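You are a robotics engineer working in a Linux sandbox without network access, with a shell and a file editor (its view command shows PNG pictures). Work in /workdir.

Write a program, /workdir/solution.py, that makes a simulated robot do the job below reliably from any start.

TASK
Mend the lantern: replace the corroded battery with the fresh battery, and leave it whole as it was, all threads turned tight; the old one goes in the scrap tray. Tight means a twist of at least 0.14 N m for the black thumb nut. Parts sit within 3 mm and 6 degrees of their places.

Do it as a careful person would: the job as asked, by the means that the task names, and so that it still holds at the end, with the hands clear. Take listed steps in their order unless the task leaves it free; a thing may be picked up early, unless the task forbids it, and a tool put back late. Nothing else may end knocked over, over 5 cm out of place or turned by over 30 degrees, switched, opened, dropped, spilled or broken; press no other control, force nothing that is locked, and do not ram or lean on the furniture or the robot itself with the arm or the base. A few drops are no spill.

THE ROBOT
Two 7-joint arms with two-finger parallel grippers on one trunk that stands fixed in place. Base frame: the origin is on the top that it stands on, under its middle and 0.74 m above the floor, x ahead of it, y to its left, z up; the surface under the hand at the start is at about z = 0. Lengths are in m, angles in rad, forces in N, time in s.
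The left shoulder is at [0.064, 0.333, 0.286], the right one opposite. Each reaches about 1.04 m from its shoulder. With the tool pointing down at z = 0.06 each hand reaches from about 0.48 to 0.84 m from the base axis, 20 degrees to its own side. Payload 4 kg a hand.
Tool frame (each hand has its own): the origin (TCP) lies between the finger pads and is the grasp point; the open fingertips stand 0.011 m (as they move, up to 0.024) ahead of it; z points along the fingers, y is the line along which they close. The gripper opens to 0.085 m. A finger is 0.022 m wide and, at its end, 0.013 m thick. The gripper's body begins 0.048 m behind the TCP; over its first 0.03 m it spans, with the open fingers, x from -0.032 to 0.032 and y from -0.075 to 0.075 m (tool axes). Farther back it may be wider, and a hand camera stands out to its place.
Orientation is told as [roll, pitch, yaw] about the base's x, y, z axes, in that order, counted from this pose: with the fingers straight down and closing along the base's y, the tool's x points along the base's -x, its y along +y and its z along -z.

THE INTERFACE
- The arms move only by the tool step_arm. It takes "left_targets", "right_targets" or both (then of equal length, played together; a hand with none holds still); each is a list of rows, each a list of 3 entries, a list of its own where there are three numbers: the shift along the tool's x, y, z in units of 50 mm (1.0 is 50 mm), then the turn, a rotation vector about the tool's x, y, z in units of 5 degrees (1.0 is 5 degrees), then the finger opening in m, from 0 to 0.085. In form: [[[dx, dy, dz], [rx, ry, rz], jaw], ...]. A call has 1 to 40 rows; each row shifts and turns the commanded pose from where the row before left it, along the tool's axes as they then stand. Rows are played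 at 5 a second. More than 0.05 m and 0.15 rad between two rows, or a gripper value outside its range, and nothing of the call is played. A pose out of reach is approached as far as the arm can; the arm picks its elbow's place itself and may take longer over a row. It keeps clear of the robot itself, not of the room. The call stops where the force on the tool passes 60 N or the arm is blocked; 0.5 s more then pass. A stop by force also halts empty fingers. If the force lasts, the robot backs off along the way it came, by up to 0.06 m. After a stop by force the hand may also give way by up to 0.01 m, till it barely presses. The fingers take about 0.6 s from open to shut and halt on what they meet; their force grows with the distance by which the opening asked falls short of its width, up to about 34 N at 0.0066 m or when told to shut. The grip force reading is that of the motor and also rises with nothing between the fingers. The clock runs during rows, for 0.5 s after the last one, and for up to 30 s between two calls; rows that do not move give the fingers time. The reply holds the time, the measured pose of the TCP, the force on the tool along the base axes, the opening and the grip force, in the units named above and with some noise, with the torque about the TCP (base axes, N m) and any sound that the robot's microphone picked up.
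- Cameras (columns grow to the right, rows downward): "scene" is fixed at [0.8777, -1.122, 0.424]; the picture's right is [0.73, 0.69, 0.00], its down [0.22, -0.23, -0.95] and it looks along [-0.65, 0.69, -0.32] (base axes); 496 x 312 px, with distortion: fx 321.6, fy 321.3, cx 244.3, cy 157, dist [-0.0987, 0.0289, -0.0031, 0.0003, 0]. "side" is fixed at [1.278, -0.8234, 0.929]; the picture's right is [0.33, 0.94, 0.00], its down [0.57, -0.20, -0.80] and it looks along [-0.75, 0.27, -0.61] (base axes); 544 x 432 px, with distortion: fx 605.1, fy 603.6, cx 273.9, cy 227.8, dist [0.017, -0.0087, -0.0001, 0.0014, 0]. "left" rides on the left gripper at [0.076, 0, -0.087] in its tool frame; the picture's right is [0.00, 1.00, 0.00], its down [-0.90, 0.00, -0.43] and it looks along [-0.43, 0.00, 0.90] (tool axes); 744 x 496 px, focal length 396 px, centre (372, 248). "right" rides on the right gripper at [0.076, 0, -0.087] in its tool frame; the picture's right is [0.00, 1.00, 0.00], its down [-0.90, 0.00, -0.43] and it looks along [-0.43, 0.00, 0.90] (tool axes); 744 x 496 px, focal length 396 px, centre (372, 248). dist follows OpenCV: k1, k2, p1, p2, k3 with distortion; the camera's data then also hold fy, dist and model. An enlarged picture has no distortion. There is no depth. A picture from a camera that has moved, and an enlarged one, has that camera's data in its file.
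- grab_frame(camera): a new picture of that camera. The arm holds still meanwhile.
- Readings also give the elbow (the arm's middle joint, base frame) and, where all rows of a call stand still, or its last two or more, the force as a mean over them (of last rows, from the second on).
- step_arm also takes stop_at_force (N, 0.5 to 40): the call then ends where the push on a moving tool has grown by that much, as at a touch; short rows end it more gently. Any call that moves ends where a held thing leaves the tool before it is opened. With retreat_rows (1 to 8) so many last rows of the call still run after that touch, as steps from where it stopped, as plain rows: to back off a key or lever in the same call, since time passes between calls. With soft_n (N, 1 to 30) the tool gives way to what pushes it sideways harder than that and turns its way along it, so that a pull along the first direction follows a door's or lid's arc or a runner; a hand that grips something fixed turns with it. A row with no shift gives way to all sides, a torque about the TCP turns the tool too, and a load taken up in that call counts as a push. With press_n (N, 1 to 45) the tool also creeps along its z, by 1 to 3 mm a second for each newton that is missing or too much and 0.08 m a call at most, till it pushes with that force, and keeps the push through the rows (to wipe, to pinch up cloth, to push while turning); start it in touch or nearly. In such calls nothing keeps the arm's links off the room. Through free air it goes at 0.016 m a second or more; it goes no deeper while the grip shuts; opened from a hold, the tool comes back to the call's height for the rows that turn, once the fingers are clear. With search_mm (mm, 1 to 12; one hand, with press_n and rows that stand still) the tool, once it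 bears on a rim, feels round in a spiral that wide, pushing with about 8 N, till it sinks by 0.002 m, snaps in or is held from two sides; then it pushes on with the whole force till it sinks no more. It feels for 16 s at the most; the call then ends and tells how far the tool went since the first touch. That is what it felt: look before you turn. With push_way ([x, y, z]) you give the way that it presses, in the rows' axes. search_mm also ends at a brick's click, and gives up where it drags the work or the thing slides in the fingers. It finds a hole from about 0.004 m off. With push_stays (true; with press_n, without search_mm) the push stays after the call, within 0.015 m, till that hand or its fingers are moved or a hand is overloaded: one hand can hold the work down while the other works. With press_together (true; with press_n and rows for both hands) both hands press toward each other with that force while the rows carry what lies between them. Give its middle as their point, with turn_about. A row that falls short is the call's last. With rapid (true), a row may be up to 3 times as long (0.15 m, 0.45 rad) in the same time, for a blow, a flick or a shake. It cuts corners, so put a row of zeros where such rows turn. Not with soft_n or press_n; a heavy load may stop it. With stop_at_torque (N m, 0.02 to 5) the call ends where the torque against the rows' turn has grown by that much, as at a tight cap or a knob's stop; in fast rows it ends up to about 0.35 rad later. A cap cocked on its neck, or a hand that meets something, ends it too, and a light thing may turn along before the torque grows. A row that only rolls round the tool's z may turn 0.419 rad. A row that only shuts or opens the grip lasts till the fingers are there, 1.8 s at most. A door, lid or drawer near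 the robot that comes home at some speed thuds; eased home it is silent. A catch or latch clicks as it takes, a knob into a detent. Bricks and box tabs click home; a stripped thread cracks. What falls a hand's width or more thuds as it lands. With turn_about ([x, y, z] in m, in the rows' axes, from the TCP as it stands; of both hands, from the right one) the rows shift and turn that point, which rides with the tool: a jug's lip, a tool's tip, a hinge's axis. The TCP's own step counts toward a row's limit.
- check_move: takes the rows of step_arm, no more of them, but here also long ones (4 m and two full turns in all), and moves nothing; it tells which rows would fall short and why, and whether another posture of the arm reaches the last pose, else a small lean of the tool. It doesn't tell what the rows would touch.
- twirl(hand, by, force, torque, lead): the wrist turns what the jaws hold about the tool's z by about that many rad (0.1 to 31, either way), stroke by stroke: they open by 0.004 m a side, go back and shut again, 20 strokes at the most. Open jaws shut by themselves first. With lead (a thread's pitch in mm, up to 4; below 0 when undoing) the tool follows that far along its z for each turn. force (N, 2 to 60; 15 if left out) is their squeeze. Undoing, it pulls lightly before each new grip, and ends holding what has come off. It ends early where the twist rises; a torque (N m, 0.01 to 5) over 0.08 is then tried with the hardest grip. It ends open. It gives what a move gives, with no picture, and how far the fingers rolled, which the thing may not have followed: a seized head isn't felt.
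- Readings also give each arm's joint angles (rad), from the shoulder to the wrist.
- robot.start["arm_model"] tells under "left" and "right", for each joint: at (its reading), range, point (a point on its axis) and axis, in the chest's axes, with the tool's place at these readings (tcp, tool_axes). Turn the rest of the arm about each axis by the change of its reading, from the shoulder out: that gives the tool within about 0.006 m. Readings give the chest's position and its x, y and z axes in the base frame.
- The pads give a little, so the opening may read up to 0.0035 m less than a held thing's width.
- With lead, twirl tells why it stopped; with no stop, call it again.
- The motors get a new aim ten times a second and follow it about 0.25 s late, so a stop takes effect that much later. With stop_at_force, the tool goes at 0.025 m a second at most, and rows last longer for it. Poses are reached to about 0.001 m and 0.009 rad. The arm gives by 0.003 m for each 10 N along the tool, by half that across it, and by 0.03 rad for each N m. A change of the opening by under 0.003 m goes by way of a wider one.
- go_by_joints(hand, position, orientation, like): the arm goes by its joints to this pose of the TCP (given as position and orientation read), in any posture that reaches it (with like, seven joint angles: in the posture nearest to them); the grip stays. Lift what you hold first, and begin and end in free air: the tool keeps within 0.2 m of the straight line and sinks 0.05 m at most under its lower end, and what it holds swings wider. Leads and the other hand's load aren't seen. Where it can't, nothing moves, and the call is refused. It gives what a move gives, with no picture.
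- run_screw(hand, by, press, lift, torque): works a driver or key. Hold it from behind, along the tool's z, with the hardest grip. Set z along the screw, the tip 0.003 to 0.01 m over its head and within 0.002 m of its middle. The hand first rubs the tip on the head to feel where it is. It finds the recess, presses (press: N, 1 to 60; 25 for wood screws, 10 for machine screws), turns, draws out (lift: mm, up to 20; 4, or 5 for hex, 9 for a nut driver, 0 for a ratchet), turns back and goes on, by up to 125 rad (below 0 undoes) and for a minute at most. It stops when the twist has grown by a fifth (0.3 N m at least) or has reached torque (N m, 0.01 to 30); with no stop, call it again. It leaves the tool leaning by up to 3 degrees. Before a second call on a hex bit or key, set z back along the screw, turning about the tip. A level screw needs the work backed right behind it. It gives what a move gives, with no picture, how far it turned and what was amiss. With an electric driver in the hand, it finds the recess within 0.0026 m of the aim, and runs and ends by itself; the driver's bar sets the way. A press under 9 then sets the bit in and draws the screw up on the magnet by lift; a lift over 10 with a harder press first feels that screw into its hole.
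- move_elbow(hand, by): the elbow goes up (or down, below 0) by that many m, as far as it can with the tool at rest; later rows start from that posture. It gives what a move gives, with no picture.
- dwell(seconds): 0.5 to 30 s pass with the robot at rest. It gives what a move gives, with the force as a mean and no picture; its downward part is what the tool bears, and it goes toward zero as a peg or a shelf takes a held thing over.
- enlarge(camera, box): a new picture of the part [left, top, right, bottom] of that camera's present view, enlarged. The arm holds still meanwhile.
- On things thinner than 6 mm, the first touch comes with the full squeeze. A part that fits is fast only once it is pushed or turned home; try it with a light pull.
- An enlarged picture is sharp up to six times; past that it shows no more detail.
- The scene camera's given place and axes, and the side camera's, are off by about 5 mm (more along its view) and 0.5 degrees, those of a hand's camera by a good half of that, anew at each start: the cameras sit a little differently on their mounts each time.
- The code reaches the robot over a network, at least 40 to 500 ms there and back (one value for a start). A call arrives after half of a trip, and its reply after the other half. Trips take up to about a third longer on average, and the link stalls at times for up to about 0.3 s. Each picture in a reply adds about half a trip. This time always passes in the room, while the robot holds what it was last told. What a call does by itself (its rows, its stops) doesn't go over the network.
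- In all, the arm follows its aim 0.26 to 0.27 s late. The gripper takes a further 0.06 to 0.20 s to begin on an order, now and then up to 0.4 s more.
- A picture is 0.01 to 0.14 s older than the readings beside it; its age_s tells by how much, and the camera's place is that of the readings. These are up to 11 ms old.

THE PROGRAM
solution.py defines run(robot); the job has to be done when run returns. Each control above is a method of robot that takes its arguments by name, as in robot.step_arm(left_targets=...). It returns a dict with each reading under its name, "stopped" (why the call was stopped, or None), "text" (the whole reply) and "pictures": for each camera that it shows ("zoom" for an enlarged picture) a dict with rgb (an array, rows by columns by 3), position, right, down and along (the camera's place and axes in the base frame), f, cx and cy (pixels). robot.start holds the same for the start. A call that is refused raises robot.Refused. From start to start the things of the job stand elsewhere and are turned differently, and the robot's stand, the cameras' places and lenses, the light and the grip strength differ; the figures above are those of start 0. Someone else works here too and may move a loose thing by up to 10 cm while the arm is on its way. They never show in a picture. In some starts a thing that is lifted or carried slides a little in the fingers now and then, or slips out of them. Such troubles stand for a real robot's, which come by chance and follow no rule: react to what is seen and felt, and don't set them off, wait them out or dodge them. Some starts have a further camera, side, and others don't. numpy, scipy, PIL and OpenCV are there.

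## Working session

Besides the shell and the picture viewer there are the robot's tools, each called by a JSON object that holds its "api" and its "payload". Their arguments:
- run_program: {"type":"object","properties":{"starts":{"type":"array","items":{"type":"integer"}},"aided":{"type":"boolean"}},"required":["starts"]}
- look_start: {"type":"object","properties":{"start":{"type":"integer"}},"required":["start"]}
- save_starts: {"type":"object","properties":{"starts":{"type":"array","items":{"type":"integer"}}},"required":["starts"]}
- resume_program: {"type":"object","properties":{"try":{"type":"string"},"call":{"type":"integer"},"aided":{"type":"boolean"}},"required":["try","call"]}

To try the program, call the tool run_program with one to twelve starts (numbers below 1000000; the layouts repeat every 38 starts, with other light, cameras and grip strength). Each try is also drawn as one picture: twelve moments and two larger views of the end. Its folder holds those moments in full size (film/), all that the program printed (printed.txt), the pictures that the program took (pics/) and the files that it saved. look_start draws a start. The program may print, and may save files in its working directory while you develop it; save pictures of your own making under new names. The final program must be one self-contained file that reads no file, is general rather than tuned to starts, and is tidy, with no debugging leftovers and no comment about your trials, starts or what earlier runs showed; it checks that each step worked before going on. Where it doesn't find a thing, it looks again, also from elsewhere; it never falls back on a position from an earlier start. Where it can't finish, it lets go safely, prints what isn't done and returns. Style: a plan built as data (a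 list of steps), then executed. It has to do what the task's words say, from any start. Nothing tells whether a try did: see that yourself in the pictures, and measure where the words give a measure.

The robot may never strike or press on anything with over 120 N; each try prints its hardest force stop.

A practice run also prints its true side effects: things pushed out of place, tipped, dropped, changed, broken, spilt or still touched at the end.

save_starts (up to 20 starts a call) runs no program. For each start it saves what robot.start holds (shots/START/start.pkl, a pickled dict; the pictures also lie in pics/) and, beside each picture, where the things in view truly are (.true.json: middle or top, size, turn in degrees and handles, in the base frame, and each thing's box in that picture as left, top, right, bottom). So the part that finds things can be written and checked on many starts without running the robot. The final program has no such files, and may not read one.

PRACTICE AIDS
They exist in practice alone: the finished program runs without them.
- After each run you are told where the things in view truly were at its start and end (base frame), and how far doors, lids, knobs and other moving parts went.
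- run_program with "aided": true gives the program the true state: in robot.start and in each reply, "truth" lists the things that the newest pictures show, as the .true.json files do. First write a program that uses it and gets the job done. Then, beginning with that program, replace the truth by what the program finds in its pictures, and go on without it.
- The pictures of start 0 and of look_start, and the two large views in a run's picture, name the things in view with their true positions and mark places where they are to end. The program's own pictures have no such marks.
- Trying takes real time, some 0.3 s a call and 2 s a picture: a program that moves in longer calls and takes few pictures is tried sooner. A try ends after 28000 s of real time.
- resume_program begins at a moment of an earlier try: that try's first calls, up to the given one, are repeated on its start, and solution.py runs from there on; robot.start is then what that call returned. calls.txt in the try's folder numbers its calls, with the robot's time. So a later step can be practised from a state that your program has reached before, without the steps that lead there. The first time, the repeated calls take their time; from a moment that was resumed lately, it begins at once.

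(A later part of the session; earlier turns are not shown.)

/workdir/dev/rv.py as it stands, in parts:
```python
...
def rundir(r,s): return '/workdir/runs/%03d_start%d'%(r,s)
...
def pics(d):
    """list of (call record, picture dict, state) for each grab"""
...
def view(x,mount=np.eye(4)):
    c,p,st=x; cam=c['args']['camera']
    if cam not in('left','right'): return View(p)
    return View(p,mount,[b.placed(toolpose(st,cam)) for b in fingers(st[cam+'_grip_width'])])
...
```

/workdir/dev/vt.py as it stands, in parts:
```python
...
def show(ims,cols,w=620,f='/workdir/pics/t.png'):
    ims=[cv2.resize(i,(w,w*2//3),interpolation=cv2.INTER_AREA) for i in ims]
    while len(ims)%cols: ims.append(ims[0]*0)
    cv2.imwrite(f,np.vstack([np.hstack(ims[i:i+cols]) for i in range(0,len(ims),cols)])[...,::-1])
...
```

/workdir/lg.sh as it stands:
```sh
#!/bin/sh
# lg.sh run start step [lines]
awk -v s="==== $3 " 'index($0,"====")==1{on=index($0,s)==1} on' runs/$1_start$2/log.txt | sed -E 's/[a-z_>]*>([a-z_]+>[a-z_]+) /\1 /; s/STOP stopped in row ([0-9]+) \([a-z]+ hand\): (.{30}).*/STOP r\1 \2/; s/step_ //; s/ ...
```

{"api": "run_program", "payload": {"starts": [0,1,2,3,4,5,7,9,10,12], "aided": true}}

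```text
start 0: the program ran to its end; ended at 823 s after 292 calls; force stops 0; side effects: ln deck is still touched; picture: runs/025_start0/film.png
truly, at the start (base frame, m): red lantern body middle [0.278, -0.412, 0.08], turned -118.0 degrees; fresh battery middle [0.553, -0.535, 0.024], turned 24.0 degrees; white lamp deck middle [0.278, -0.412, 0.101], turned -118.0 degrees; clear lantern globe middle [0.278, -0.412, 0.107], turned -118.0 degrees; red lantern hood middle [0.278, -0.412, 0.159], turned -118.0 degrees; black thumb nut middle [0.308, -0.356, 0.161], turned -118.0 degrees; black thumb nut middle [0.248, -0.468, 0.161], turned -118.0 degrees; scrap top [0.467, -0.662, 0.004], turned -46.0 degrees; leaflet middle [0.443, -0.074, 0.133], turned -29.0 degrees; scrap tray middle [0.467, -0.662, 0.016], turned -46.0 degrees
truly, at the end (base frame, m): red lantern body middle [0.315, -0.404, 0.08], turned -110.0 degrees; fresh battery middle [0.553, -0.535, 0.024], turned 24.0 degrees; yellow hold-down bar middle [0.327, -0.374, 0.059], turned -110.0 degrees; white lamp deck middle [0.133, 0.096, 0.217], turned 20.0 degrees; clear lantern globe middle [0.462, -0.454, 0.035], turned 163.0 degrees; red lantern hood middle [0.586, -0.355, 0.022], turned 177.0 degrees; black thumb nut middle [0.461, -0.355, 0.009], turned 175.0 degrees; black thumb nut middle [0.416, -0.533, 0.009], turned -161.0 degrees; corroded battery middle [0.316, -0.403, 0.029], turned -110.0 degrees; scrap top [0.467, -0.662, 0.004], turned -46.0 degrees; leaflet middle [0.443, -0.074, 0.133], turned -29.0 degrees
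take off the deck: the deck does not go down to its place
take off the deck: the deck does not go down to its place
take off the deck: the deck does not go down to its place
take off the deck: the deck does not go down to its place
take off the deck: the deck does not go down to its place
take off the deck: the deck does not go down to its place
take off the deck: the deck does not go down to its place
take off the deck: the deck does not go down to its place
Not done: take off the deck; see which way the battery lies; take out the bar; scrap the corroded battery; put in the fresh battery; put back the bar; put back the deck; put back the globe; put back the hood; screw on the second nut; screw on the first nut; tighten the first nut; tighten the second nut; return the lantern to its place; take the hands away
sim 823 real 1339 cpu 93 calls 292 pics 63

start 1: the program ran to its end; ended at 1675 s after 619 calls; force stops 0; side effects: none; picture: runs/025_start1/film.png
truly, at the start (base frame, m): red lantern body middle [0.242, -0.438, 0.08], turned -59.0 degrees; fresh battery middle [0.417, -0.39, 0.024], turned 75.0 degrees; white lamp deck middle [0.242, -0.438, 0.101], turned -59.0 degrees; clear lantern globe middle [0.242, -0.438, 0.107], turned -59.0 degrees; red lantern hood middle [0.242, -0.438, 0.159], turned -59.0 degrees; black thumb nut middle [0.209, -0.384, 0.161], turned -59.0 degrees; black thumb nut middle [0.275, -0.493, 0.161], turned -59.0 degrees; scrap top [0.55, -0.607, 0.004], turned -37.0 degrees; leaflet middle [0.459, -0.054, 0.133], turned -56.0 degrees; scrap tray middle [0.55, -0.607, 0.016], turned -37.0 degrees
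truly, at the end (base frame, m): red lantern body middle [0.241, -0.436, 0.08], turned -59.0 degrees; fresh battery middle [0.241, -0.436, 0.029], turned -59.0 degrees; white lamp deck middle [0.242, -0.436, 0.101], turned -59.0 degrees; clear lantern globe middle [0.242, -0.436, 0.107], turned -41.0 degrees; red lantern hood middle [0.242, -0.436, 0.159], turned -59.0 degrees; black thumb nut middle [0.208, -0.381, 0.161], turned -39.0 degrees; black thumb nut middle [0.274, -0.491, 0.161], turned -59.0 degrees; corroded battery middle [0.55, -0.609, 0.028], turned 23.0 degrees; scrap top [0.55, -0.607, 0.004], turned -37.0 degrees
The lantern is mended.
sim 1674 real 2494 cpu 157 calls 619 pics 136

start 2: the program ran to its end; ended at 2066 s after 921 calls; force stops 0; side effects: none; picture: runs/025_start2/film.png
truly, at the start (base frame, m): red lantern body middle [0.358, -0.297, 0.08], turned -84.0 degrees; fresh battery middle [0.195, -0.412, 0.024], turned -47.0 degrees; white lamp deck middle [0.358, -0.297, 0.101], turned -84.0 degrees; clear lantern globe middle [0.358, -0.297, 0.107], turned -84.0 degrees; red lantern hood middle [0.358, -0.297, 0.159], turned -84.0 degrees; black thumb nut middle [0.351, -0.234, 0.161], turned -84.0 degrees; black thumb nut middle [0.365, -0.361, 0.161], turned -84.0 degrees; scrap top [0.504, -0.579, 0.004], turned -72.0 degrees; leaflet middle [0.511, -0.096, 0.133], turned -51.0 degrees; scrap tray middle [0.504, -0.579, 0.016], turned -72.0 degrees
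truly, at the end (base frame, m): red lantern body middle [0.361, -0.298, 0.08], turned 97.0 degrees; fresh battery middle [0.36, -0.297, 0.029], turned 97.0 degrees; white lamp deck middle [0.36, -0.297, 0.101], turned -83.0 degrees; clear lantern globe middle [0.36, -0.298, 0.107], turned 175.0 degrees; red lantern hood middle [0.36, -0.297, 0.159], turned -84.0 degrees; black thumb nut middle [0.354, -0.235, 0.161], turned 54.0 degrees; black thumb nut middle [0.368, -0.362, 0.161], turned 109.0 degrees; corroded battery middle [0.505, -0.58, 0.028], turned -12.0 degrees; scrap top [0.504, -0.579, 0.004], turned -72.0 degrees
put back the globe: the globe does not go down to its place
put back the globe: the globe does not go down to its place
put back the globe: the globe does not go down to its place
put back the globe: the globe does not go down to its place
put back the globe: the globe does not go down to its place
The lantern is mended.
sim 2066 real 3068 cpu 162 calls 921 pics 192

start 3: the program ran to its end; ended at 1672 s after 644 calls; force stops 0; side effects: none; picture: runs/025_start3/film.png
truly, at the start (base frame, m): red lantern body middle [0.377, 0.359, 0.08], turned -137.0 degrees; fresh battery middle [0.094, 0.076, 0.024], turned -149.0 degrees; white lamp deck middle [0.377, 0.359, 0.101], turned -137.0 degrees; clear lantern globe middle [0.377, 0.359, 0.107], turned -137.0 degrees; red lantern hood middle [0.377, 0.359, 0.159], turned -137.0 degrees; black thumb nut middle [0.424, 0.403, 0.161], turned -137.0 degrees; black thumb nut middle [0.331, 0.315, 0.161], turned -137.0 degrees; scrap top [0.26, 0.466, 0.004], turned -119.0 degrees; leaflet middle [0.513, 0.181, 0.133], turned -152.0 degrees; scrap tray middle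 [0.26, 0.466, 0.016], turned -119.0 degrees
truly, at the end (base frame, m): red lantern body middle [0.377, 0.359, 0.08], turned -137.0 degrees; fresh battery middle [0.376, 0.359, 0.029], turned -137.0 degrees; white lamp deck middle [0.377, 0.359, 0.101], turned -137.0 degrees; clear lantern globe middle [0.377, 0.358, 0.107], turned 148.0 degrees; red lantern hood middle [0.377, 0.357, 0.159], turned -137.0 degrees; black thumb nut middle [0.424, 0.402, 0.161], turned -102.0 degrees; black thumb nut middle [0.33, 0.315, 0.161], turned 169.0 degrees; corroded battery middle [0.26, 0.466, 0.028], turned -179.0 degrees; scrap top [0.26, 0.466, 0.004], turned -119.0 degrees
The lantern is mended.
sim 1672 real 2460 cpu 159 calls 644 pics 132

start 4: the program ran to its end; ended at 509 s after 150 calls; force stops 0; side effects: ln thumb nut0 is still touched; picture: runs/025_start4/film.png
truly, at the start (base frame, m): red lantern body middle [0.263, -0.37, 0.08], turned -76.0 degrees; fresh battery middle [0.56, -0.455, 0.024], turned -49.0 degrees; white lamp deck middle [0.263, -0.37, 0.101], turned -76.0 degrees; clear lantern globe middle [0.263, -0.37, 0.107], turned -76.0 degrees; red lantern hood middle [0.263, -0.37, 0.159], turned -76.0 degrees; black thumb nut middle [0.247, -0.308, 0.161], turned -76.0 degrees; black thumb nut middle [0.279, -0.432, 0.161], turned -76.0 degrees; scrap top [0.423, -0.538, 0.004], turned -69.0 degrees; leaflet middle [0.529, -0.125, 0.133], turned -40.0 degrees; scrap tray middle [0.423, -0.538, 0.016], turned -69.0 degrees
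truly, at the end (base frame, m): red lantern body middle [0.325, -0.348, 0.08], turned -27.0 degrees; fresh battery middle [0.56, -0.455, 0.024], turned -49.0 degrees; white lamp deck middle [0.325, -0.348, 0.101], turned -27.0 degrees; clear lantern globe middle [0.325, -0.348, 0.107], turned -27.0 degrees; red lantern hood middle [0.325, -0.348, 0.159], turned -27.0 degrees; black thumb nut middle [0.457, -0.281, 0.235], turned -78.0 degrees; black thumb nut middle [0.382, -0.377, 0.161], turned -27.0 degrees; scrap top [0.423, -0.538, 0.004], turned -69.0 degrees; leaflet middle [0.529, -0.125, 0.133], turned -40.0 degrees; scrap tray middle [0.423, -0.538, 0.016], turned -69.0 degrees
take off the first nut: the first nut does not go down to its place
take off the first nut: the first nut does not go down to its place
take off the first nut: the first nut does not go down to its place
take off the first nut: the first nut does not go down to its place
take off the first nut: the first nut does not go down to its place
take off the first nut: the first nut does not go down to its place
take off the first nut: the first nut does not go down to its place
take off the first nut: the first nut does not go down to its place
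Not done: take off the first nut; take off the second nut; take off the hood; take off the globe; take off the deck; see which way the battery lies; take out the bar; scrap the corroded battery; put in the fresh battery; put back the bar; put back the deck; put back the globe; put back the hood; screw on the second nut; screw on the first nut; tighten the first nut; tighten the second nut; return the lantern to its place; take the hands away
sim 508 real 903 cpu 61 calls 150 pics 39

start 5: the program ran to its end; ended at 556 s after 158 calls; force stops 0; side effects: ln thumb nut0 is still touched; picture: runs/025_start5/film.png
truly, at the start (base frame, m): red lantern body middle [0.261, -0.42, 0.08], turned -115.0 degrees; fresh battery middle [0.48, -0.411, 0.024], turned 67.0 degrees; white lamp deck middle [0.261, -0.42, 0.101], turned -115.0 degrees; clear lantern globe middle [0.261, -0.42, 0.107], turned -115.0 degrees; red lantern hood middle [0.261, -0.42, 0.159], turned -115.0 degrees; black thumb nut middle [0.288, -0.362, 0.161], turned -115.0 degrees; black thumb nut middle [0.235, -0.478, 0.161], turned -115.0 degrees; scrap top [0.382, -0.595, 0.004], turned -77.0 degrees; leaflet middle [0.328, -0.13, 0.133], turned -58.0 degrees; scrap tray middle [0.382, -0.595, 0.016], turned -77.0 degrees
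truly, at the end (base frame, m): red lantern body middle [0.566, -0.5, 0.08], turned -113.0 degrees; fresh battery middle [0.48, -0.411, 0.024], turned 67.0 degrees; white lamp deck middle [0.566, -0.5, 0.101], turned -113.0 degrees; clear lantern globe middle [0.566, -0.5, 0.107], turned -113.0 degrees; red lantern hood middle [0.566, -0.5, 0.159], turned -113.0 degrees; black thumb nut middle [0.558, -0.305, 0.231], turned 155.0 degrees; black thumb nut middle [0.541, -0.559, 0.161], turned -113.0 degrees; scrap top [0.382, -0.595, 0.004], turned -77.0 degrees; leaflet middle [0.328, -0.13, 0.133], turned -58.0 degrees; scrap tray middle [0.382, -0.595, 0.016], turned -77.0 degrees
take off the first nut: the first nut does not go down to its place
take off the first nut: the first nut does not go down to its place
take off the first nut: the first nut does not go down to its place
take off the first nut: the first nut does not go down to its place
take off the first nut: the first nut does not go down to its place
take off the first nut: the first nut does not go down to its place
take off the first nut: the first nut does not go down to its place
take off the first nut: the first nut does not go down to its place
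Not done: take off the first nut; take off the second nut; take off the hood; take off the globe; take off the deck; see which way the battery lies; take out the bar; scrap the corroded battery; put in the fresh battery; put back the bar; put back the deck; put back the globe; put back the hood; screw on the second nut; screw on the first nut; tighten the first nut; tighten the second nut; return the lantern to its place; take the hands away
sim 556 real 952 cpu 67 calls 158 pics 39

start 7: the program ran to its end; ended at 519 s after 150 calls; force stops 0; side effects: ln thumb nut0 is still touched; picture: runs/025_start7/film.png
truly, at the start (base frame, m): red lantern body middle [0.263, -0.27, 0.08], turned -96.0 degrees; fresh battery middle [0.197, -0.471, 0.024], turned 32.0 degrees; white lamp deck middle [0.263, -0.27, 0.101], turned -96.0 degrees; clear lantern globe middle [0.263, -0.27, 0.107], turned -96.0 degrees; red lantern hood middle [0.263, -0.27, 0.159], turned -96.0 degrees; black thumb nut middle [0.27, -0.206, 0.161], turned -96.0 degrees; black thumb nut middle [0.256, -0.334, 0.161], turned -96.0 degrees; scrap top [0.408, -0.574, 0.004], turned -16.0 degrees; leaflet middle [0.516, -0.15, 0.133], turned -41.0 degrees; scrap tray middle [0.408, -0.574, 0.016], turned -16.0 degrees
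truly, at the end (base frame, m): red lantern body middle [0.327, -0.268, 0.08], turned -73.0 degrees; fresh battery middle [0.197, -0.471, 0.024], turned 32.0 degrees; white lamp deck middle [0.327, -0.268, 0.101], turned -73.0 degrees; clear lantern globe middle [0.327, -0.268, 0.107], turned -73.0 degrees; red lantern hood middle [0.327, -0.268, 0.159], turned -73.0 degrees; black thumb nut middle [0.457, -0.305, 0.231], turned 140.0 degrees; black thumb nut middle [0.345, -0.329, 0.161], turned -73.0 degrees; scrap top [0.408, -0.574, 0.004], turned -16.0 degrees; leaflet middle [0.516, -0.15, 0.133], turned -41.0 degrees; scrap tray middle [0.408, -0.574, 0.016], turned -16.0 degrees
make room to work on the lantern: the lantern does not go down to its place
take off the first nut: the first nut does not go down to its place
take off the first nut: the first nut does not go down to its place
take off the first nut: the first nut does not go down to its place
take off the first nut: the first nut does not go down to its place
take off the first nut: the first nut does not go down to its place
take off the first nut: the first nut does not go down to its place
take off the first nut: the first nut does not go down to its place
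take off the first nut: the first nut does not go down to its place
Not done: take off the first nut; take off the second nut; take off the hood; take off the globe; take off the deck; see which way the battery lies; take out the bar; scrap the corroded battery; put in the fresh battery; put back the bar; put back the deck; put back the globe; put back the hood; screw on the second nut; screw on the first nut; tighten the first nut; tighten the second nut; return the lantern to its place; take the hands away
sim 518 real 962 cpu 83 calls 150 pics 40

start 9: the program ran to its end; ended at 1489 s after 379 calls; force stops 0; side effects: ln globe is still touched; picture: runs/025_start9/film.png
truly, at the start (base frame, m): red lantern body middle [0.242, -0.359, 0.08], turned -126.0 degrees; fresh battery middle [0.46, -0.419, 0.024], turned 71.0 degrees; white lamp deck middle [0.242, -0.359, 0.101], turned -126.0 degrees; clear lantern globe middle [0.242, -0.359, 0.107], turned -126.0 degrees; red lantern hood middle [0.242, -0.359, 0.159], turned -126.0 degrees; black thumb nut middle [0.28, -0.307, 0.161], turned -126.0 degrees; black thumb nut middle [0.204, -0.41, 0.161], turned -126.0 degrees; scrap top [0.319, -0.548, 0.004], turned -27.0 degrees; leaflet middle [0.494, -0.185, 0.133], turned -42.0 degrees; scrap tray middle [0.319, -0.548, 0.016], turned -27.0 degrees
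truly, at the end (base frame, m): red lantern body middle [0.344, -0.348, 0.08], turned -95.0 degrees; fresh battery middle [0.46, -0.419, 0.024], turned 71.0 degrees; white lamp deck middle [0.344, -0.348, 0.101], turned -94.0 degrees; clear lantern globe middle [0.536, -0.53, 0.201], turned 146.0 degrees; red lantern hood middle [0.186, 0.044, 0.022], turned -109.0 degrees; black thumb nut middle [0.29, 0.018, 0.009], turned 60.0 degrees; black thumb nut middle [0.454, -0.576, 0.009], turned -155.0 degrees; scrap top [0.319, -0.548, 0.004], turned -27.0 degrees; scrap tray middle [0.319, -0.548, 0.016], turned -27.0 degrees; leaflet middle [0.494, -0.185, 0.133], turned -42.0 degrees
make room to work on the lantern: the fingers do not get round the lantern
make room to work on the lantern: the fingers do not get round the lantern
make room to work on the lantern: the fingers do not get round the lantern
make room to work on the lantern: the fingers do not get round the lantern
make room to work on the lantern: the fingers do not get round the lantern
make room to work on the lantern: the fingers do not get round the lantern
make room to work on the lantern: the lantern does not go down to its place
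take off the second nut: the second nut has moved
take off the globe: the hand was stopped on its way
take off the globe: the hand was stopped on its way
take off the globe: the hand was stopped on its way
take off the globe: the hand was stopped on its way
take off the globe: the globe does not go down to its place
take off the globe: the hand was stopped on its way
take off the globe: the hand was stopped on its way
take off the globe: the hand was stopped on its way
Not done: take off the globe; take off the deck; see which way the battery lies; take out the bar; scrap the corroded battery; put in the fresh battery; put back the bar; put back the deck; put back the globe; put back the hood; screw on the second nut; screw on the first nut; tighten the first nut; tighten the second nut; return the lantern to its place; take the hands away
sim 1489 real 2350 cpu 495 calls 379 pics 98

start 10: the program ran to its end; ended at 1540 s after 640 calls; force stops 0; side effects: none; picture: runs/025_start10/film.png
truly, at the start (base frame, m): red lantern body middle [0.209, -0.287, 0.08], turned -45.0 degrees; fresh battery middle [0.498, -0.476, 0.024], turned -118.0 degrees; white lamp deck middle [0.209, -0.287, 0.101], turned -45.0 degrees; clear lantern globe middle [0.209, -0.287, 0.107], turned -45.0 degrees; red lantern hood middle [0.209, -0.287, 0.159], turned -45.0 degrees; black thumb nut middle [0.164, -0.241, 0.161], turned -45.0 degrees; black thumb nut middle [0.254, -0.332, 0.161], turned -45.0 degrees; scrap top [0.453, -0.683, 0.004], turned -70.0 degrees; leaflet middle [0.533, -0.118, 0.133], turned -32.0 degrees; scrap tray middle [0.453, -0.683, 0.016], turned -70.0 degrees
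truly, at the end (base frame, m): red lantern body middle [0.205, -0.285, 0.08], turned -45.0 degrees; fresh battery middle [0.205, -0.285, 0.029], turned -45.0 degrees; white lamp deck middle [0.206, -0.285, 0.101], turned -45.0 degrees; clear lantern globe middle [0.206, -0.286, 0.107], turned -54.0 degrees; red lantern hood middle [0.205, -0.286, 0.159], turned -45.0 degrees; black thumb nut middle [0.16, -0.24, 0.161], turned 52.0 degrees; black thumb nut middle [0.25, -0.331, 0.161], turned -28.0 degrees; corroded battery middle [0.456, -0.686, 0.028], turned -10.0 degrees; scrap top [0.453, -0.683, 0.004], turned -70.0 degrees
The lantern is mended.
sim 1540 real 2334 cpu 140 calls 640 pics 138

start 12: the program ran to its end; ended at 708 s after 182 calls; force stops 0; side effects: ln thumb nut1 is still touched; picture: runs/025_start12/film.png
truly, at the start (base frame, m): red lantern body middle [0.229, -0.184, 0.08], turned -82.0 degrees; fresh battery middle [0.443, -0.366, 0.024], turned 149.0 degrees; white lamp deck middle [0.229, -0.184, 0.101], turned -82.0 degrees; clear lantern globe middle [0.229, -0.184, 0.107], turned -82.0 degrees; red lantern hood middle [0.229, -0.184, 0.159], turned -82.0 degrees; black thumb nut middle [0.22, -0.121, 0.161], turned -82.0 degrees; black thumb nut middle [0.238, -0.248, 0.161], turned -82.0 degrees; scrap top [0.346, -0.511, 0.004], turned -56.0 degrees; leaflet middle [0.447, -0.044, 0.133], turned -61.0 degrees; scrap tray middle [0.346, -0.511, 0.016], turned -56.0 degrees
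truly, at the end (base frame, m): red lantern body middle [0.258, -0.151, 0.08], turned -39.0 degrees; fresh battery middle [0.443, -0.366, 0.024], turned 149.0 degrees; white lamp deck middle [0.258, -0.15, 0.101], turned -38.0 degrees; clear lantern globe middle [0.258, -0.15, 0.107], turned -38.0 degrees; red lantern hood middle [0.258, -0.151, 0.159], turned -39.0 degrees; black thumb nut middle [0.208, -0.111, 0.161], turned -39.0 degrees; black thumb nut middle [0.381, -0.228, 0.232], turned -130.0 degrees; scrap top [0.346, -0.511, 0.004], turned -56.0 degrees; leaflet middle [0.447, -0.044, 0.133], turned -61.0 degrees; scrap tray middle [0.346, -0.511, 0.016], turned -56.0 degrees
make room to work on the lantern: the hand was stopped on its way
make room to work on the lantern: the lantern has moved
make room to work on the lantern: the lantern does not go down to its place
take off the first nut: the first nut does not go down to its place
take off the first nut: the first nut does not go down to its place
take off the first nut: the first nut does not go down to its place
take off the first nut: the first nut does not go down to its place
take off the first nut: the first nut does not go down to its place
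take off the first nut: the first nut does not go down to its place
take off the first nut: the first nut does not go down to its place
take off the first nut: the first nut does not go down to its place
Not done: take off the first nut; take off the second nut; take off the hood; take off the globe; take off the deck; see which way the battery lies; take out the bar; scrap the corroded battery; put in the fresh battery; put back the bar; put back the deck; put back the globe; put back the hood; screw on the second nut; screw on the first nut; tighten the first nut; tighten the second nut; return the lantern to its place; take the hands away
sim 708 real 1229 cpu 158 calls 182 pics 48
```

```bash
cd /workdir; ./lg.sh 025 4 4 200 | tail -n +30 | head -50; echo; ./lg.sh 025 0 8 45
```

```text
  73 t242 r unscrew>regrip (0.2702 -0.3162 0.1798) y1.51 w0.0315 F(-0.1 0.5 -1.1) | head pan, tilt: [-0.59, 0.82]
  74 t246 r take>unscrew (0.2707 -0.3168 0.1801) y-1.57 w0.0213 F(2.1 0.3 0.4) | head pan, tilt: [-0.59, 0.82]
  75 t249 r unscrew>on_thread (0.2695 -0.3171 0.1804) y-1.57 w0.0213 F(1.4 0.0 -0.6) | head pan, tilt: [-0.59, 0.82]
  76 t250 r unscrew>on_thread (0.2698 -0.3168 0.1821) y-1.57 w0.0213 F(0.1 -0.4 -3.4) | head pan, tilt: [-0.59, 0.82]
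  77 t255 r unscrew>regrip (0.2701 -0.3170 0.1804) y1.50 w0.0316 F(-0.3 0.4 -0.5) | head pan, tilt: [-0.59, 0.82]
  78 t260 r take>unscrew (0.2693 -0.3167 0.1812) y-1.58 w0.0220 F(-1.3 0.1 0.5) | head pan, tilt: [-0.59, 0.82]
  79 t262 r unscrew>on_thread (0.2697 -0.3172 0.1813) y-1.58 w0.0220 F(-1.4 0.7 -3.0) | head pan, tilt: [-0.59, 0.82]
  80 t266 r unscrew>regrip (0.2698 -0.3166 0.1799) y1.51 w0.0318 F(-0.1 1.4 0.4) | head pan, tilt: [-0.59, 0.82]
  81 t270 r take>unscrew (0.2715 -0.3163 0.1801) y-1.56 w0.0218 F(0.1 -0.9 4.4) | head pan, tilt: [-0.59, 0.82]
  82 t271 r unscrew>on_thread (0.2699 -0.3166 0.1805) y-1.57 w0.0218 F(0.4 -0.3 -6.1) | head pan, tilt: [-0.59, 0.82]
  83 t276 r unscrew>regrip (0.2704 -0.3167 0.1808) y1.50 w0.0317 F(0.0 0.8 0.4) | head pan, tilt: [-0.59, 0.82]
  84 t280 r take>unscrew (0.2697 -0.3168 0.1810) y-1.57 w0.0216 F(-1.5 0.1 1.2) | head pan, tilt: [-0.59, 0.82]
  85 t281 r unscrew>on_thread (0.2698 -0.3173 0.1813) y-1.58 w0.0216 F(-1.6 0.8 -3.3) | head pan, tilt: [-0.59, 0.82]
  86 t285 r unscrew>regrip (0.2700 -0.3171 0.1828) y1.51 w0.0319 F(-0.6 0.8 0.3) | head pan, tilt: [-0.59, 0.82]
  87 t289 r take>unscrew (0.2719 -0.3173 0.1830) y-1.56 w0.0216 F(1.6 -2.4 3.3) | head pan, tilt: [-0.59, 0.82]
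  88 t291 r unscrew>on_thread (0.2699 -0.3168 0.1829) y-1.57 w0.0216 F(1.4 0.4 -3.1) | head pan, tilt: [-0.59, 0.82]
  89 t295 r unscrew>regrip (0.2695 -0.3168 0.1832) y1.48 w0.0321 F(-0.3 -0.7 0.7) | head pan, tilt: [-0.59, 0.82]
  90 t299 r take>unscrew (0.2693 -0.3174 0.1832) y-1.60 w0.0221 F(-2.4 -0.1 2.0) | head pan, tilt: [-0.59, 0.82]
  91 t300 r unscrew>on_thread (0.2698 -0.3178 0.1833) y-1.60 w0.0221 F(-1.7 0.7 -3.2) | head pan, tilt: [-0.59, 0.82]
  92 t304 r unscrew>regrip (0.2702 -0.3162 0.1830) y1.49 w0.0324 F(-1.0 0.2 0.4) | head pan, tilt: [-0.59, 0.82]
  93 t308 r take>unscrew (0.2707 -0.3171 0.1833) y-1.58 w0.0222 F(2.3 0.0 0.1) | head pan, tilt: [-0.59, 0.82]
  94 t310 r unscrew>on_thread (0.2700 -0.3174 0.1832) y-1.58 w0.0222 F(1.5 -0.1 -3.1) | head pan, tilt: [-0.59, 0.82]
  95 t314 r unscrew>regrip (0.2696 -0.3163 0.1824) y1.47 w0.0319 F(-0.3 -0.5 1.5) | head pan, tilt: [-0.59, 0.82]
  96 t318 r take>unscrew (0.2688 -0.3161 0.1826) y-1.61 w0.0220 F(-1.8 -0.1 0.6) | head pan, tilt: [-0.59, 0.82]
  97 t320 r unscrew>on_thread (0.2688 -0.3165 0.1842) y-1.61 w0.0220 F(-2.3 0.9 -0.3) | head pan, tilt: [-0.59, 0.82]
  98 t321 r unscrew>on_thread (0.2698 -0.3170 0.1852) y-1.61 w0.0220 F(0.2 -0.4 0.2) | head pan, tilt: [-0.59, 0.82]
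  99 t323 r unscrew>grip (0.2698 -0.3170 0.1851) y-1.61 w0.0220 F(0.1 0.1 -0.2) | head pan, tilt: [-0.59, 0.82]
 100 t325 r take_off>take (0.2696 -0.3171 0.1967) y-1.61 w0.0220 F(-0.1 -0.1 0.2) | head pan, tilt: [-0.59, 0.82]
 101 t328 r take>go (0.2708 -0.3167 0.2864) y-1.61 w0.0220 F(-0.3 0.5 -0.2) | head pan, tilt: [-0.59, 0.82]
       held first nut False BAD 12/31 doubt 0.3 ERR(0.7 2.6 -0.9) 0.0F tilt 0/0.0 in hand [ 0.3  0.  26.3]
 103 t335 J r move>swing (0.4599 -0.2808 0.1499) y-3.02 w0.0220 F(0.2 -0.7 0.4) | head pan, tilt: [-0.59, 0.82]
       held first nut True good 17/30 doubt 0.3 ERR(3.2 -0.0 4.5) 0.0F tilt 0/0.2 in hand [ 0.2  0.4 21.4]
 105 t342 r lower>go (0.4592 -0.2804 0.0323) y-3.02 w0.0220 F(0.2 -0.8 0.0) | head pan, tilt: [-0.59, 0.82]
       held first nut True good 19/30 doubt 0.3 ERR(2.4 0.4 3.8) 0.0F tilt 0/0.3 in hand [ 0.2  0.2 21.5]
 107 t345 r lower>touch (0.4591 -0.2797 0.0255) y-3.02 w0.0220 F(0.1 0.6 0.3) STOP r6 the force on the tool changed 
!!!! TROUBLE the first nut does not go down to its place [('take_off', 1464), ('set_aside', 1334), ('put', 1322), ('lower', 1300)]
 108 t355 r recover (0.4606 -0.2801 0.2523) y-3.02 w0.0220 F(-0.5 -0.4 -0.8) | head pan, tilt: [-0.59, 0.82]
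==== 4 take off the first nut (call 108)
 109 t357 J r move>swing (0.4596 -0.2801 0.1497) y-3.02 w0.0220 F(-0.4 -0.5 1.0) | head pan, tilt: [-0.59, 0.82]
       held first nut True good 17/30 doubt 0.3 ERR(2.9 -0.4 4.2) 0.0F tilt 0/0.1 in hand [ 0.2  0.5 21.5]
 111 t364 r lower>go (0.4599 -0.2796 0.0317) y-3.02 w0.0220 F(0.9 0.0 0.1) | head pan, tilt: [-0.59, 0.82]
       held first nut True good 16/30 doubt 0.3 ERR(2.2 0.3 4.1) 0.0F tilt 0/0.1 in hand [ 0.2  0.3 21.6]
 113 t367 r lower>touch (0.4609 -0.2795 0.0254) y-3.02 w0.0220 F(0.6 -0.6 0.8) STOP r6 the force on the tool changed 
!!!! TROUBLE the first nut does not go down to its place [('take_off', 1464), ('set_aside', 1334), ('put', 1322), ('lower', 1300)]
 114 t377 r recover (0.4600 -0.2801 0.2507) y-3.02 w0.0220 F(0.4 0.5 -0.6) | head pan, tilt: [-0.59, 0.82]
==== 4 take off the first nut (call 114)
 115 t380 J r move>swing (0.4592 -0.2802 0.1495) y-3.02 w0.0220 F(-0.1 0.1 -0.5) | head pan, tilt: [-0.59, 0.82]
       held first nut False BAD 15/30 doubt 0.3 ERR(2.5 -0.3 3.9) 0.0F tilt 0/0.1 in hand [ 0.2  0.3 21.6]
 117 t386 r lower>go (0.4594 -0.2798 0.0331) y-3.02 w0.0220 F(0.2 -0.1 -0.7) | head pan, tilt: [-0.59, 0.82]
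       held first nut False BAD 15/31 doubt 0.3 ERR(2.7 0.1 3.5) 0.0F tilt 0/0.1 in hand [ 0.2  0.3 21.6]

==== 8 take off the deck (call 228)
 229 t644 J r move>swing (0.3140 -0.4063 0.2496) y-1.93 w0.0779 F(0.6 -0.1 -0.3)
 230 t645 r reach_for>grip (0.3140 -0.4062 0.2495) y-1.92 w0.0438 F(0.0 0.0 0.0)
       sight lantern good 70/70 doubt 0.1 ERR(0.4 0.4 0.0) -0.0F tilt 0/0.0
       sight deck good 70/70 doubt 0.1 ERR(-0.6 -0.6 0.0) -0.0F tilt 0/0.0
 232 t650 r take>reach_for (0.3132 -0.4071 0.1744) y-1.92 w0.0438 F(-0.8 0.2 -0.5)
       sight lantern good 54/54 doubt 0.1 ERR(0.5 0.3 0.0) -0.0F tilt 0/0.0
       sight deck good 54/54 doubt 0.1 ERR(-0.5 -0.7 0.0) -0.0F tilt 0/0.0
 234 t652 r reach_for>settle (0.3160 -0.4048 0.1733) y-1.92 w0.0438 F(0.0 -0.4 1.1)
 235 t653 r reach_for>settle (0.3141 -0.4063 0.1743) y-1.92 w0.0438 F(0.0 -0.1 0.3)
 236 t656 r take>reach_for (0.3135 -0.4059 0.1308) y-1.92 w0.0438 F(0.2 0.0 0.3)
       sight lantern good 44/47 doubt 0.1 ERR(0.6 0.3 0.0) -0.0F tilt 0/0.0
       sight deck good 44/47 doubt 0.1 ERR(-0.4 -0.7 0.0) -0.0F tilt 0/0.0
 238 t658 r reach_for>settle (0.3151 -0.4055 0.1303) y-1.92 w0.0438 F(-0.4 -0.1 -0.7)
 239 t659 r take>grip (0.3150 -0.4056 0.1304) y-1.92 w0.0240 F(-0.2 -0.7 0.3)
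 240 t664 r take_off>take (0.3167 -0.4039 0.2256) y-1.92 w0.0240 F(-0.1 0.1 0.2)
 241 t665 r take>go (0.3135 -0.4062 0.2513) y-1.92 w0.0240 F(0.3 -0.3 -1.3)
       held deck True good 36/44 doubt 0.1 ERR(-0.0 -0.7 -0.5) -0.0F tilt 0/0.1 in hand [ 0.  -0.1 62.8]
 243 t671 J r move>swing (0.2715 -0.1996 0.3259) y-1.09 w0.0240 F(0.9 -0.3 -0.9) cpu2.0
 244 t674 J r move>swing (0.0961 -0.1231 0.3998) y-0.24 w0.0240 F(-0.1 -0.6 -0.7)
 245 t677 J r move>swing (0.1343 0.0956 0.1626) y0.45 w0.0240 F(0.2 0.4 -1.2)
       held deck False BAD 10/46 doubt 0.3 ERR(0.9 0.6 2.8) 4.0F tilt 0/0.0 in hand [ 0.  -0.1 62.8]
 247 t682 r lower>go (0.1344 0.0935 0.0731) y0.45 w0.0240 F(-0.4 -0.2 -2.0)
       held deck False BAD 9/45 doubt 0.4 ERR(0.9 0.5 3.3) 4.0F tilt 0/0.1 in hand [ 0.  -0.1 62.8]
 249 t684 r lower>touch (0.1338 0.0951 0.0658) y0.45 w0.0240 F(-0.2 -0.9 -0.1) STOP r6 the force on the tool changed 
!!!! TROUBLE the deck does not go down to its place [('take_off', 1464), ('set_aside', 1334), ('put', 1322), ('lower', 1300)]
 250 t692 r recover (0.1327 0.0943 0.2507) y0.45 w0.0240 F(-0.2 0.5 -0.9)
==== 8 take off the deck (call 250)
 251 t695 J r move>swing (0.1340 0.0951 0.1626) y0.45 w0.0240 F(0.4 0.5 -1.3)
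       held deck False BAD 10/45 doubt 0.4 ERR(0.6 0.1 2.8) 4.0F tilt 0/0.0 in hand [ 0.  -0.1 62.8]
 253 t700 r lower>go (0.1345 0.0962 0.0729) y0.45 w0.0240 F(0.4 -0.5 -0.8)
       held deck False BAD 11/49 doubt 0.3 ERR(1.1 0.2 3.1) 4.0F tilt 0/0.0 in hand [ 0.  -0.1 62.8]
 255 t702 r lower>touch (0.1355 0.0957 0.0656) y0.45 w0.0240 F(-0.1 -0.7 0.2) STOP r6 the force on the tool changed 
!!!! TROUBLE the deck does not go down to its place [('take_off', 1464), ('set_aside', 1334), ('put', 1322), ('lower', 1300)]
 256 t711 r recover (0.1349 0.0955 0.2505) y0.45 w0.0235 F(0.3 -0.2 -0.5)
==== 8 take off the deck (call 256)
 257 t714 J r move>swing (0.1340 0.0951 0.1629) y0.45 w0.0235 F(0.7 0.1 -0.9) cpu1.8
       held deck False BAD 4/43 doubt 0.3 ERR(0.6 0.1 3.1) 6.0F tilt 0/0.0 in hand [ 0.  -0.1 62.8]
 259 t720 r lower>go (0.1350 0.0950 0.0740) y0.45 w0.0235 F(-0.1 0.6 -0.6)
       held deck False BAD 6/47 doubt 0.3 ERR(0.6 0.0 3.2) 6.0F tilt 0/0.0 in hand [ 0.  -0.1 62.8]
 261 t722 r lower>touch (0.1357 0.0952 0.0656) y0.45 w0.0235 F(1.2 -0.6 0.0) STOP r6 the force on the tool changed 
!!!! TROUBLE the deck does not go down to its place [('take_off', 1464), ('set_aside', 1334), ('put', 1322), ('lower', 1300)]
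 262 t730 r recover (0.1331 0.0945 0.2505) y0.45 w0.0235 F(1.2 0.9 0.0)
==== 8 take off the deck (call 262)
 263 t733 J r move>swing (0.1344 0.0950 0.1626) y0.45 w0.0235 F(0.2 0.9 -0.9) cpu1.1
```

```bash
cd /workdir; python - <<'EOF'
import json,glob
for s in (0,1,2,3,4,5,7,9,10,12):
    last={}
    print('start',s)
    for l in open(f'runs/025_start{s}/log.jsonl'):
        c=json.loads(l)
        for t in c['reply'].get('truth',[]):
            if t['name'] in('red lantern body','fresh battery','scrap tray','leaflet') and c['call']=='grab_frame':
                k=t['name']; v=(*t['centre'],t['yaw'])
                if k in last and (max(abs(a-b) for a,b in zip(v[:2],last[k][:2]))>0.006 or abs(v[3]-last[k][3])>4) and v[2]<0.085: print('   ',c['n'],c['where'][-50:],k,last[k],v)
                last[k]=v
EOF
```

```text
start 0
    171 take_off>take>sight_held>view red lantern body (0.32, -0.414, 0.08, -115.0) (0.314, -0.406, 0.08, -110.0)
start 1
    561 put_in>view red lantern body (0.29, -0.479, 0.08, -57.0) (0.303, -0.468, 0.08, -64.0)
    561 put_in>view fresh battery (0.291, -0.48, 0.029, -57.0) (0.304, -0.469, 0.029, -64.0)
    614 return_lantern>haul>lower>sight_held>view fresh battery (0.304, -0.469, 0.04, -65.0) (0.243, -0.437, 0.036, -59.0)
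start 2
    914 return_lantern>haul>lower>sight_held>view fresh battery (0.353, -0.298, 0.04, -87.0) (0.359, -0.299, 0.036, 96.0)
start 3
    87 take_off>take>sight_held>view red lantern body (0.377, 0.359, 0.08, -137.0) (0.378, 0.358, 0.08, -131.0)
    638 return_lantern>haul>lower>sight_held>view fresh battery (0.394, 0.347, 0.041, -129.0) (0.376, 0.359, 0.037, -137.0)
start 4
start 5
start 7
start 9
    149 make_room>haul>lower>sight_held>view red lantern body (0.243, -0.359, 0.092, -126.0) (0.337, -0.344, 0.081, -104.0)
    223 take_off>take>sight_held>view red lantern body (0.336, -0.342, 0.08, -104.0) (0.345, -0.345, 0.08, -100.0)
    299 take_off>take>sight_held>view red lantern body (0.345, -0.345, 0.08, -100.0) (0.344, -0.349, 0.08, -95.0)
start 10
    171 take_off>take>sight_held>view red lantern body (0.31, -0.245, 0.08, 3.0) (0.314, -0.237, 0.08, 8.0)
    531 put_in>view red lantern body (0.313, -0.237, 0.08, 8.0) (0.307, -0.242, 0.08, 3.0)
    531 put_in>view fresh battery (0.313, -0.237, 0.029, 8.0) (0.306, -0.242, 0.029, 3.0)
    634 return_lantern>haul>lower>sight_held>view fresh battery (0.306, -0.24, 0.041, 1.0) (0.205, -0.286, 0.036, -45.0)
start 12
    41 make_room>look_at>view red lantern body (0.228, -0.184, 0.092, -82.0) (0.237, -0.167, 0.08, -91.0)
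    60 make_room>haul>lower>sight_held>view red lantern body (0.236, -0.166, 0.092, -91.0) (0.257, -0.144, 0.083, -46.0)
    133 take_off>take>sight_held>view red lantern body (0.258, -0.145, 0.08, -46.0) (0.258, -0.151, 0.08, -39.0)
```

```bash
cd /workdir/dev; cat > held.py <<'EOF'
from rv import *
import re
def heldpics(run,s,name):
    d=rundir(run,s); P=pics(d); byn={c['n']:(c,p,st) for c,p,st in P}
    out=[]; n=None
    for l in open(d+'/log.txt'):
        m=re.match(r'\s*(\d+) t\d+ grab',l)
        if m: n=int(m.group(1))
        if l.strip().startswith('held '+name): out.append((byn[n],l.strip()))
    return out
if __name__=='__main__':
    ims=[]
    for s in (4,5,7,12,1,3):
        H=heldpics(25,s,'first nut' if s!=12 else 'second nut')
        for x,l in H[:3:2]:
            v=view(x); print(s,x[0]['n'],l)
            ims.append(v.rgb[170:330,252:492].copy())
    show(ims,4,w=400)
EOF
python held.py
```

```text
4 102 held first nut False BAD 12/31 doubt 0.3 ERR(0.7 2.6 -0.9) 0.0F tilt 0/0.0 in hand [ 0.3  0.  26.3]
4 106 held first nut True good 19/30 doubt 0.3 ERR(2.4 0.4 3.8) 0.0F tilt 0/0.3 in hand [ 0.2  0.2 21.5]
5 109 held first nut True good 21/30 doubt 0.3 ERR(-0.8 1.6 1.4) 0.0 tilt 0/0.0 in hand [ 0.1  0.1 26.3]
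5 114 held first nut True good 16/30 doubt 0.3 ERR(0.8 0.5 1.9) 0.0 tilt 0/0.1 in hand [ 0.1 -0.2 25.4]
7 101 held first nut False BAD 13/30 doubt 0.3 ERR(-3.8 0.1 0.8) 0.0 tilt 0/0.1 in hand [ 0.2  0.  27.3]
7 106 held first nut False BAD 15/30 doubt 0.3 ERR(2.7 -0.1 3.3) 0.0 tilt 0/0.3 in hand [ 0.1 -0.1 24.1]
1 102 held first nut True good 21/29 doubt 0.3 ERR(-0.1 1.0 2.5) 0.0 tilt 1/0.0 in hand [ 0.3  0.2 26.1]
1 107 held first nut True good 22/30 doubt 0.3 ERR(0.8 -0.9 1.1) 0.0 tilt 0/0.1 in hand [ 0.3  0.1 27.3]
3 87 held first nut False BAD 11/29 doubt 0.3 ERR(-4.3 3.3 1.1) 0.0 tilt 0/0.0 in hand [ 0.8  0.  26.9]
3 93 held first nut False BAD 6/29 doubt 0.3 ERR(5.1 2.0 0.1) 0.0 tilt 0/0.1 in hand [ 0.8  0.  26.9]
```

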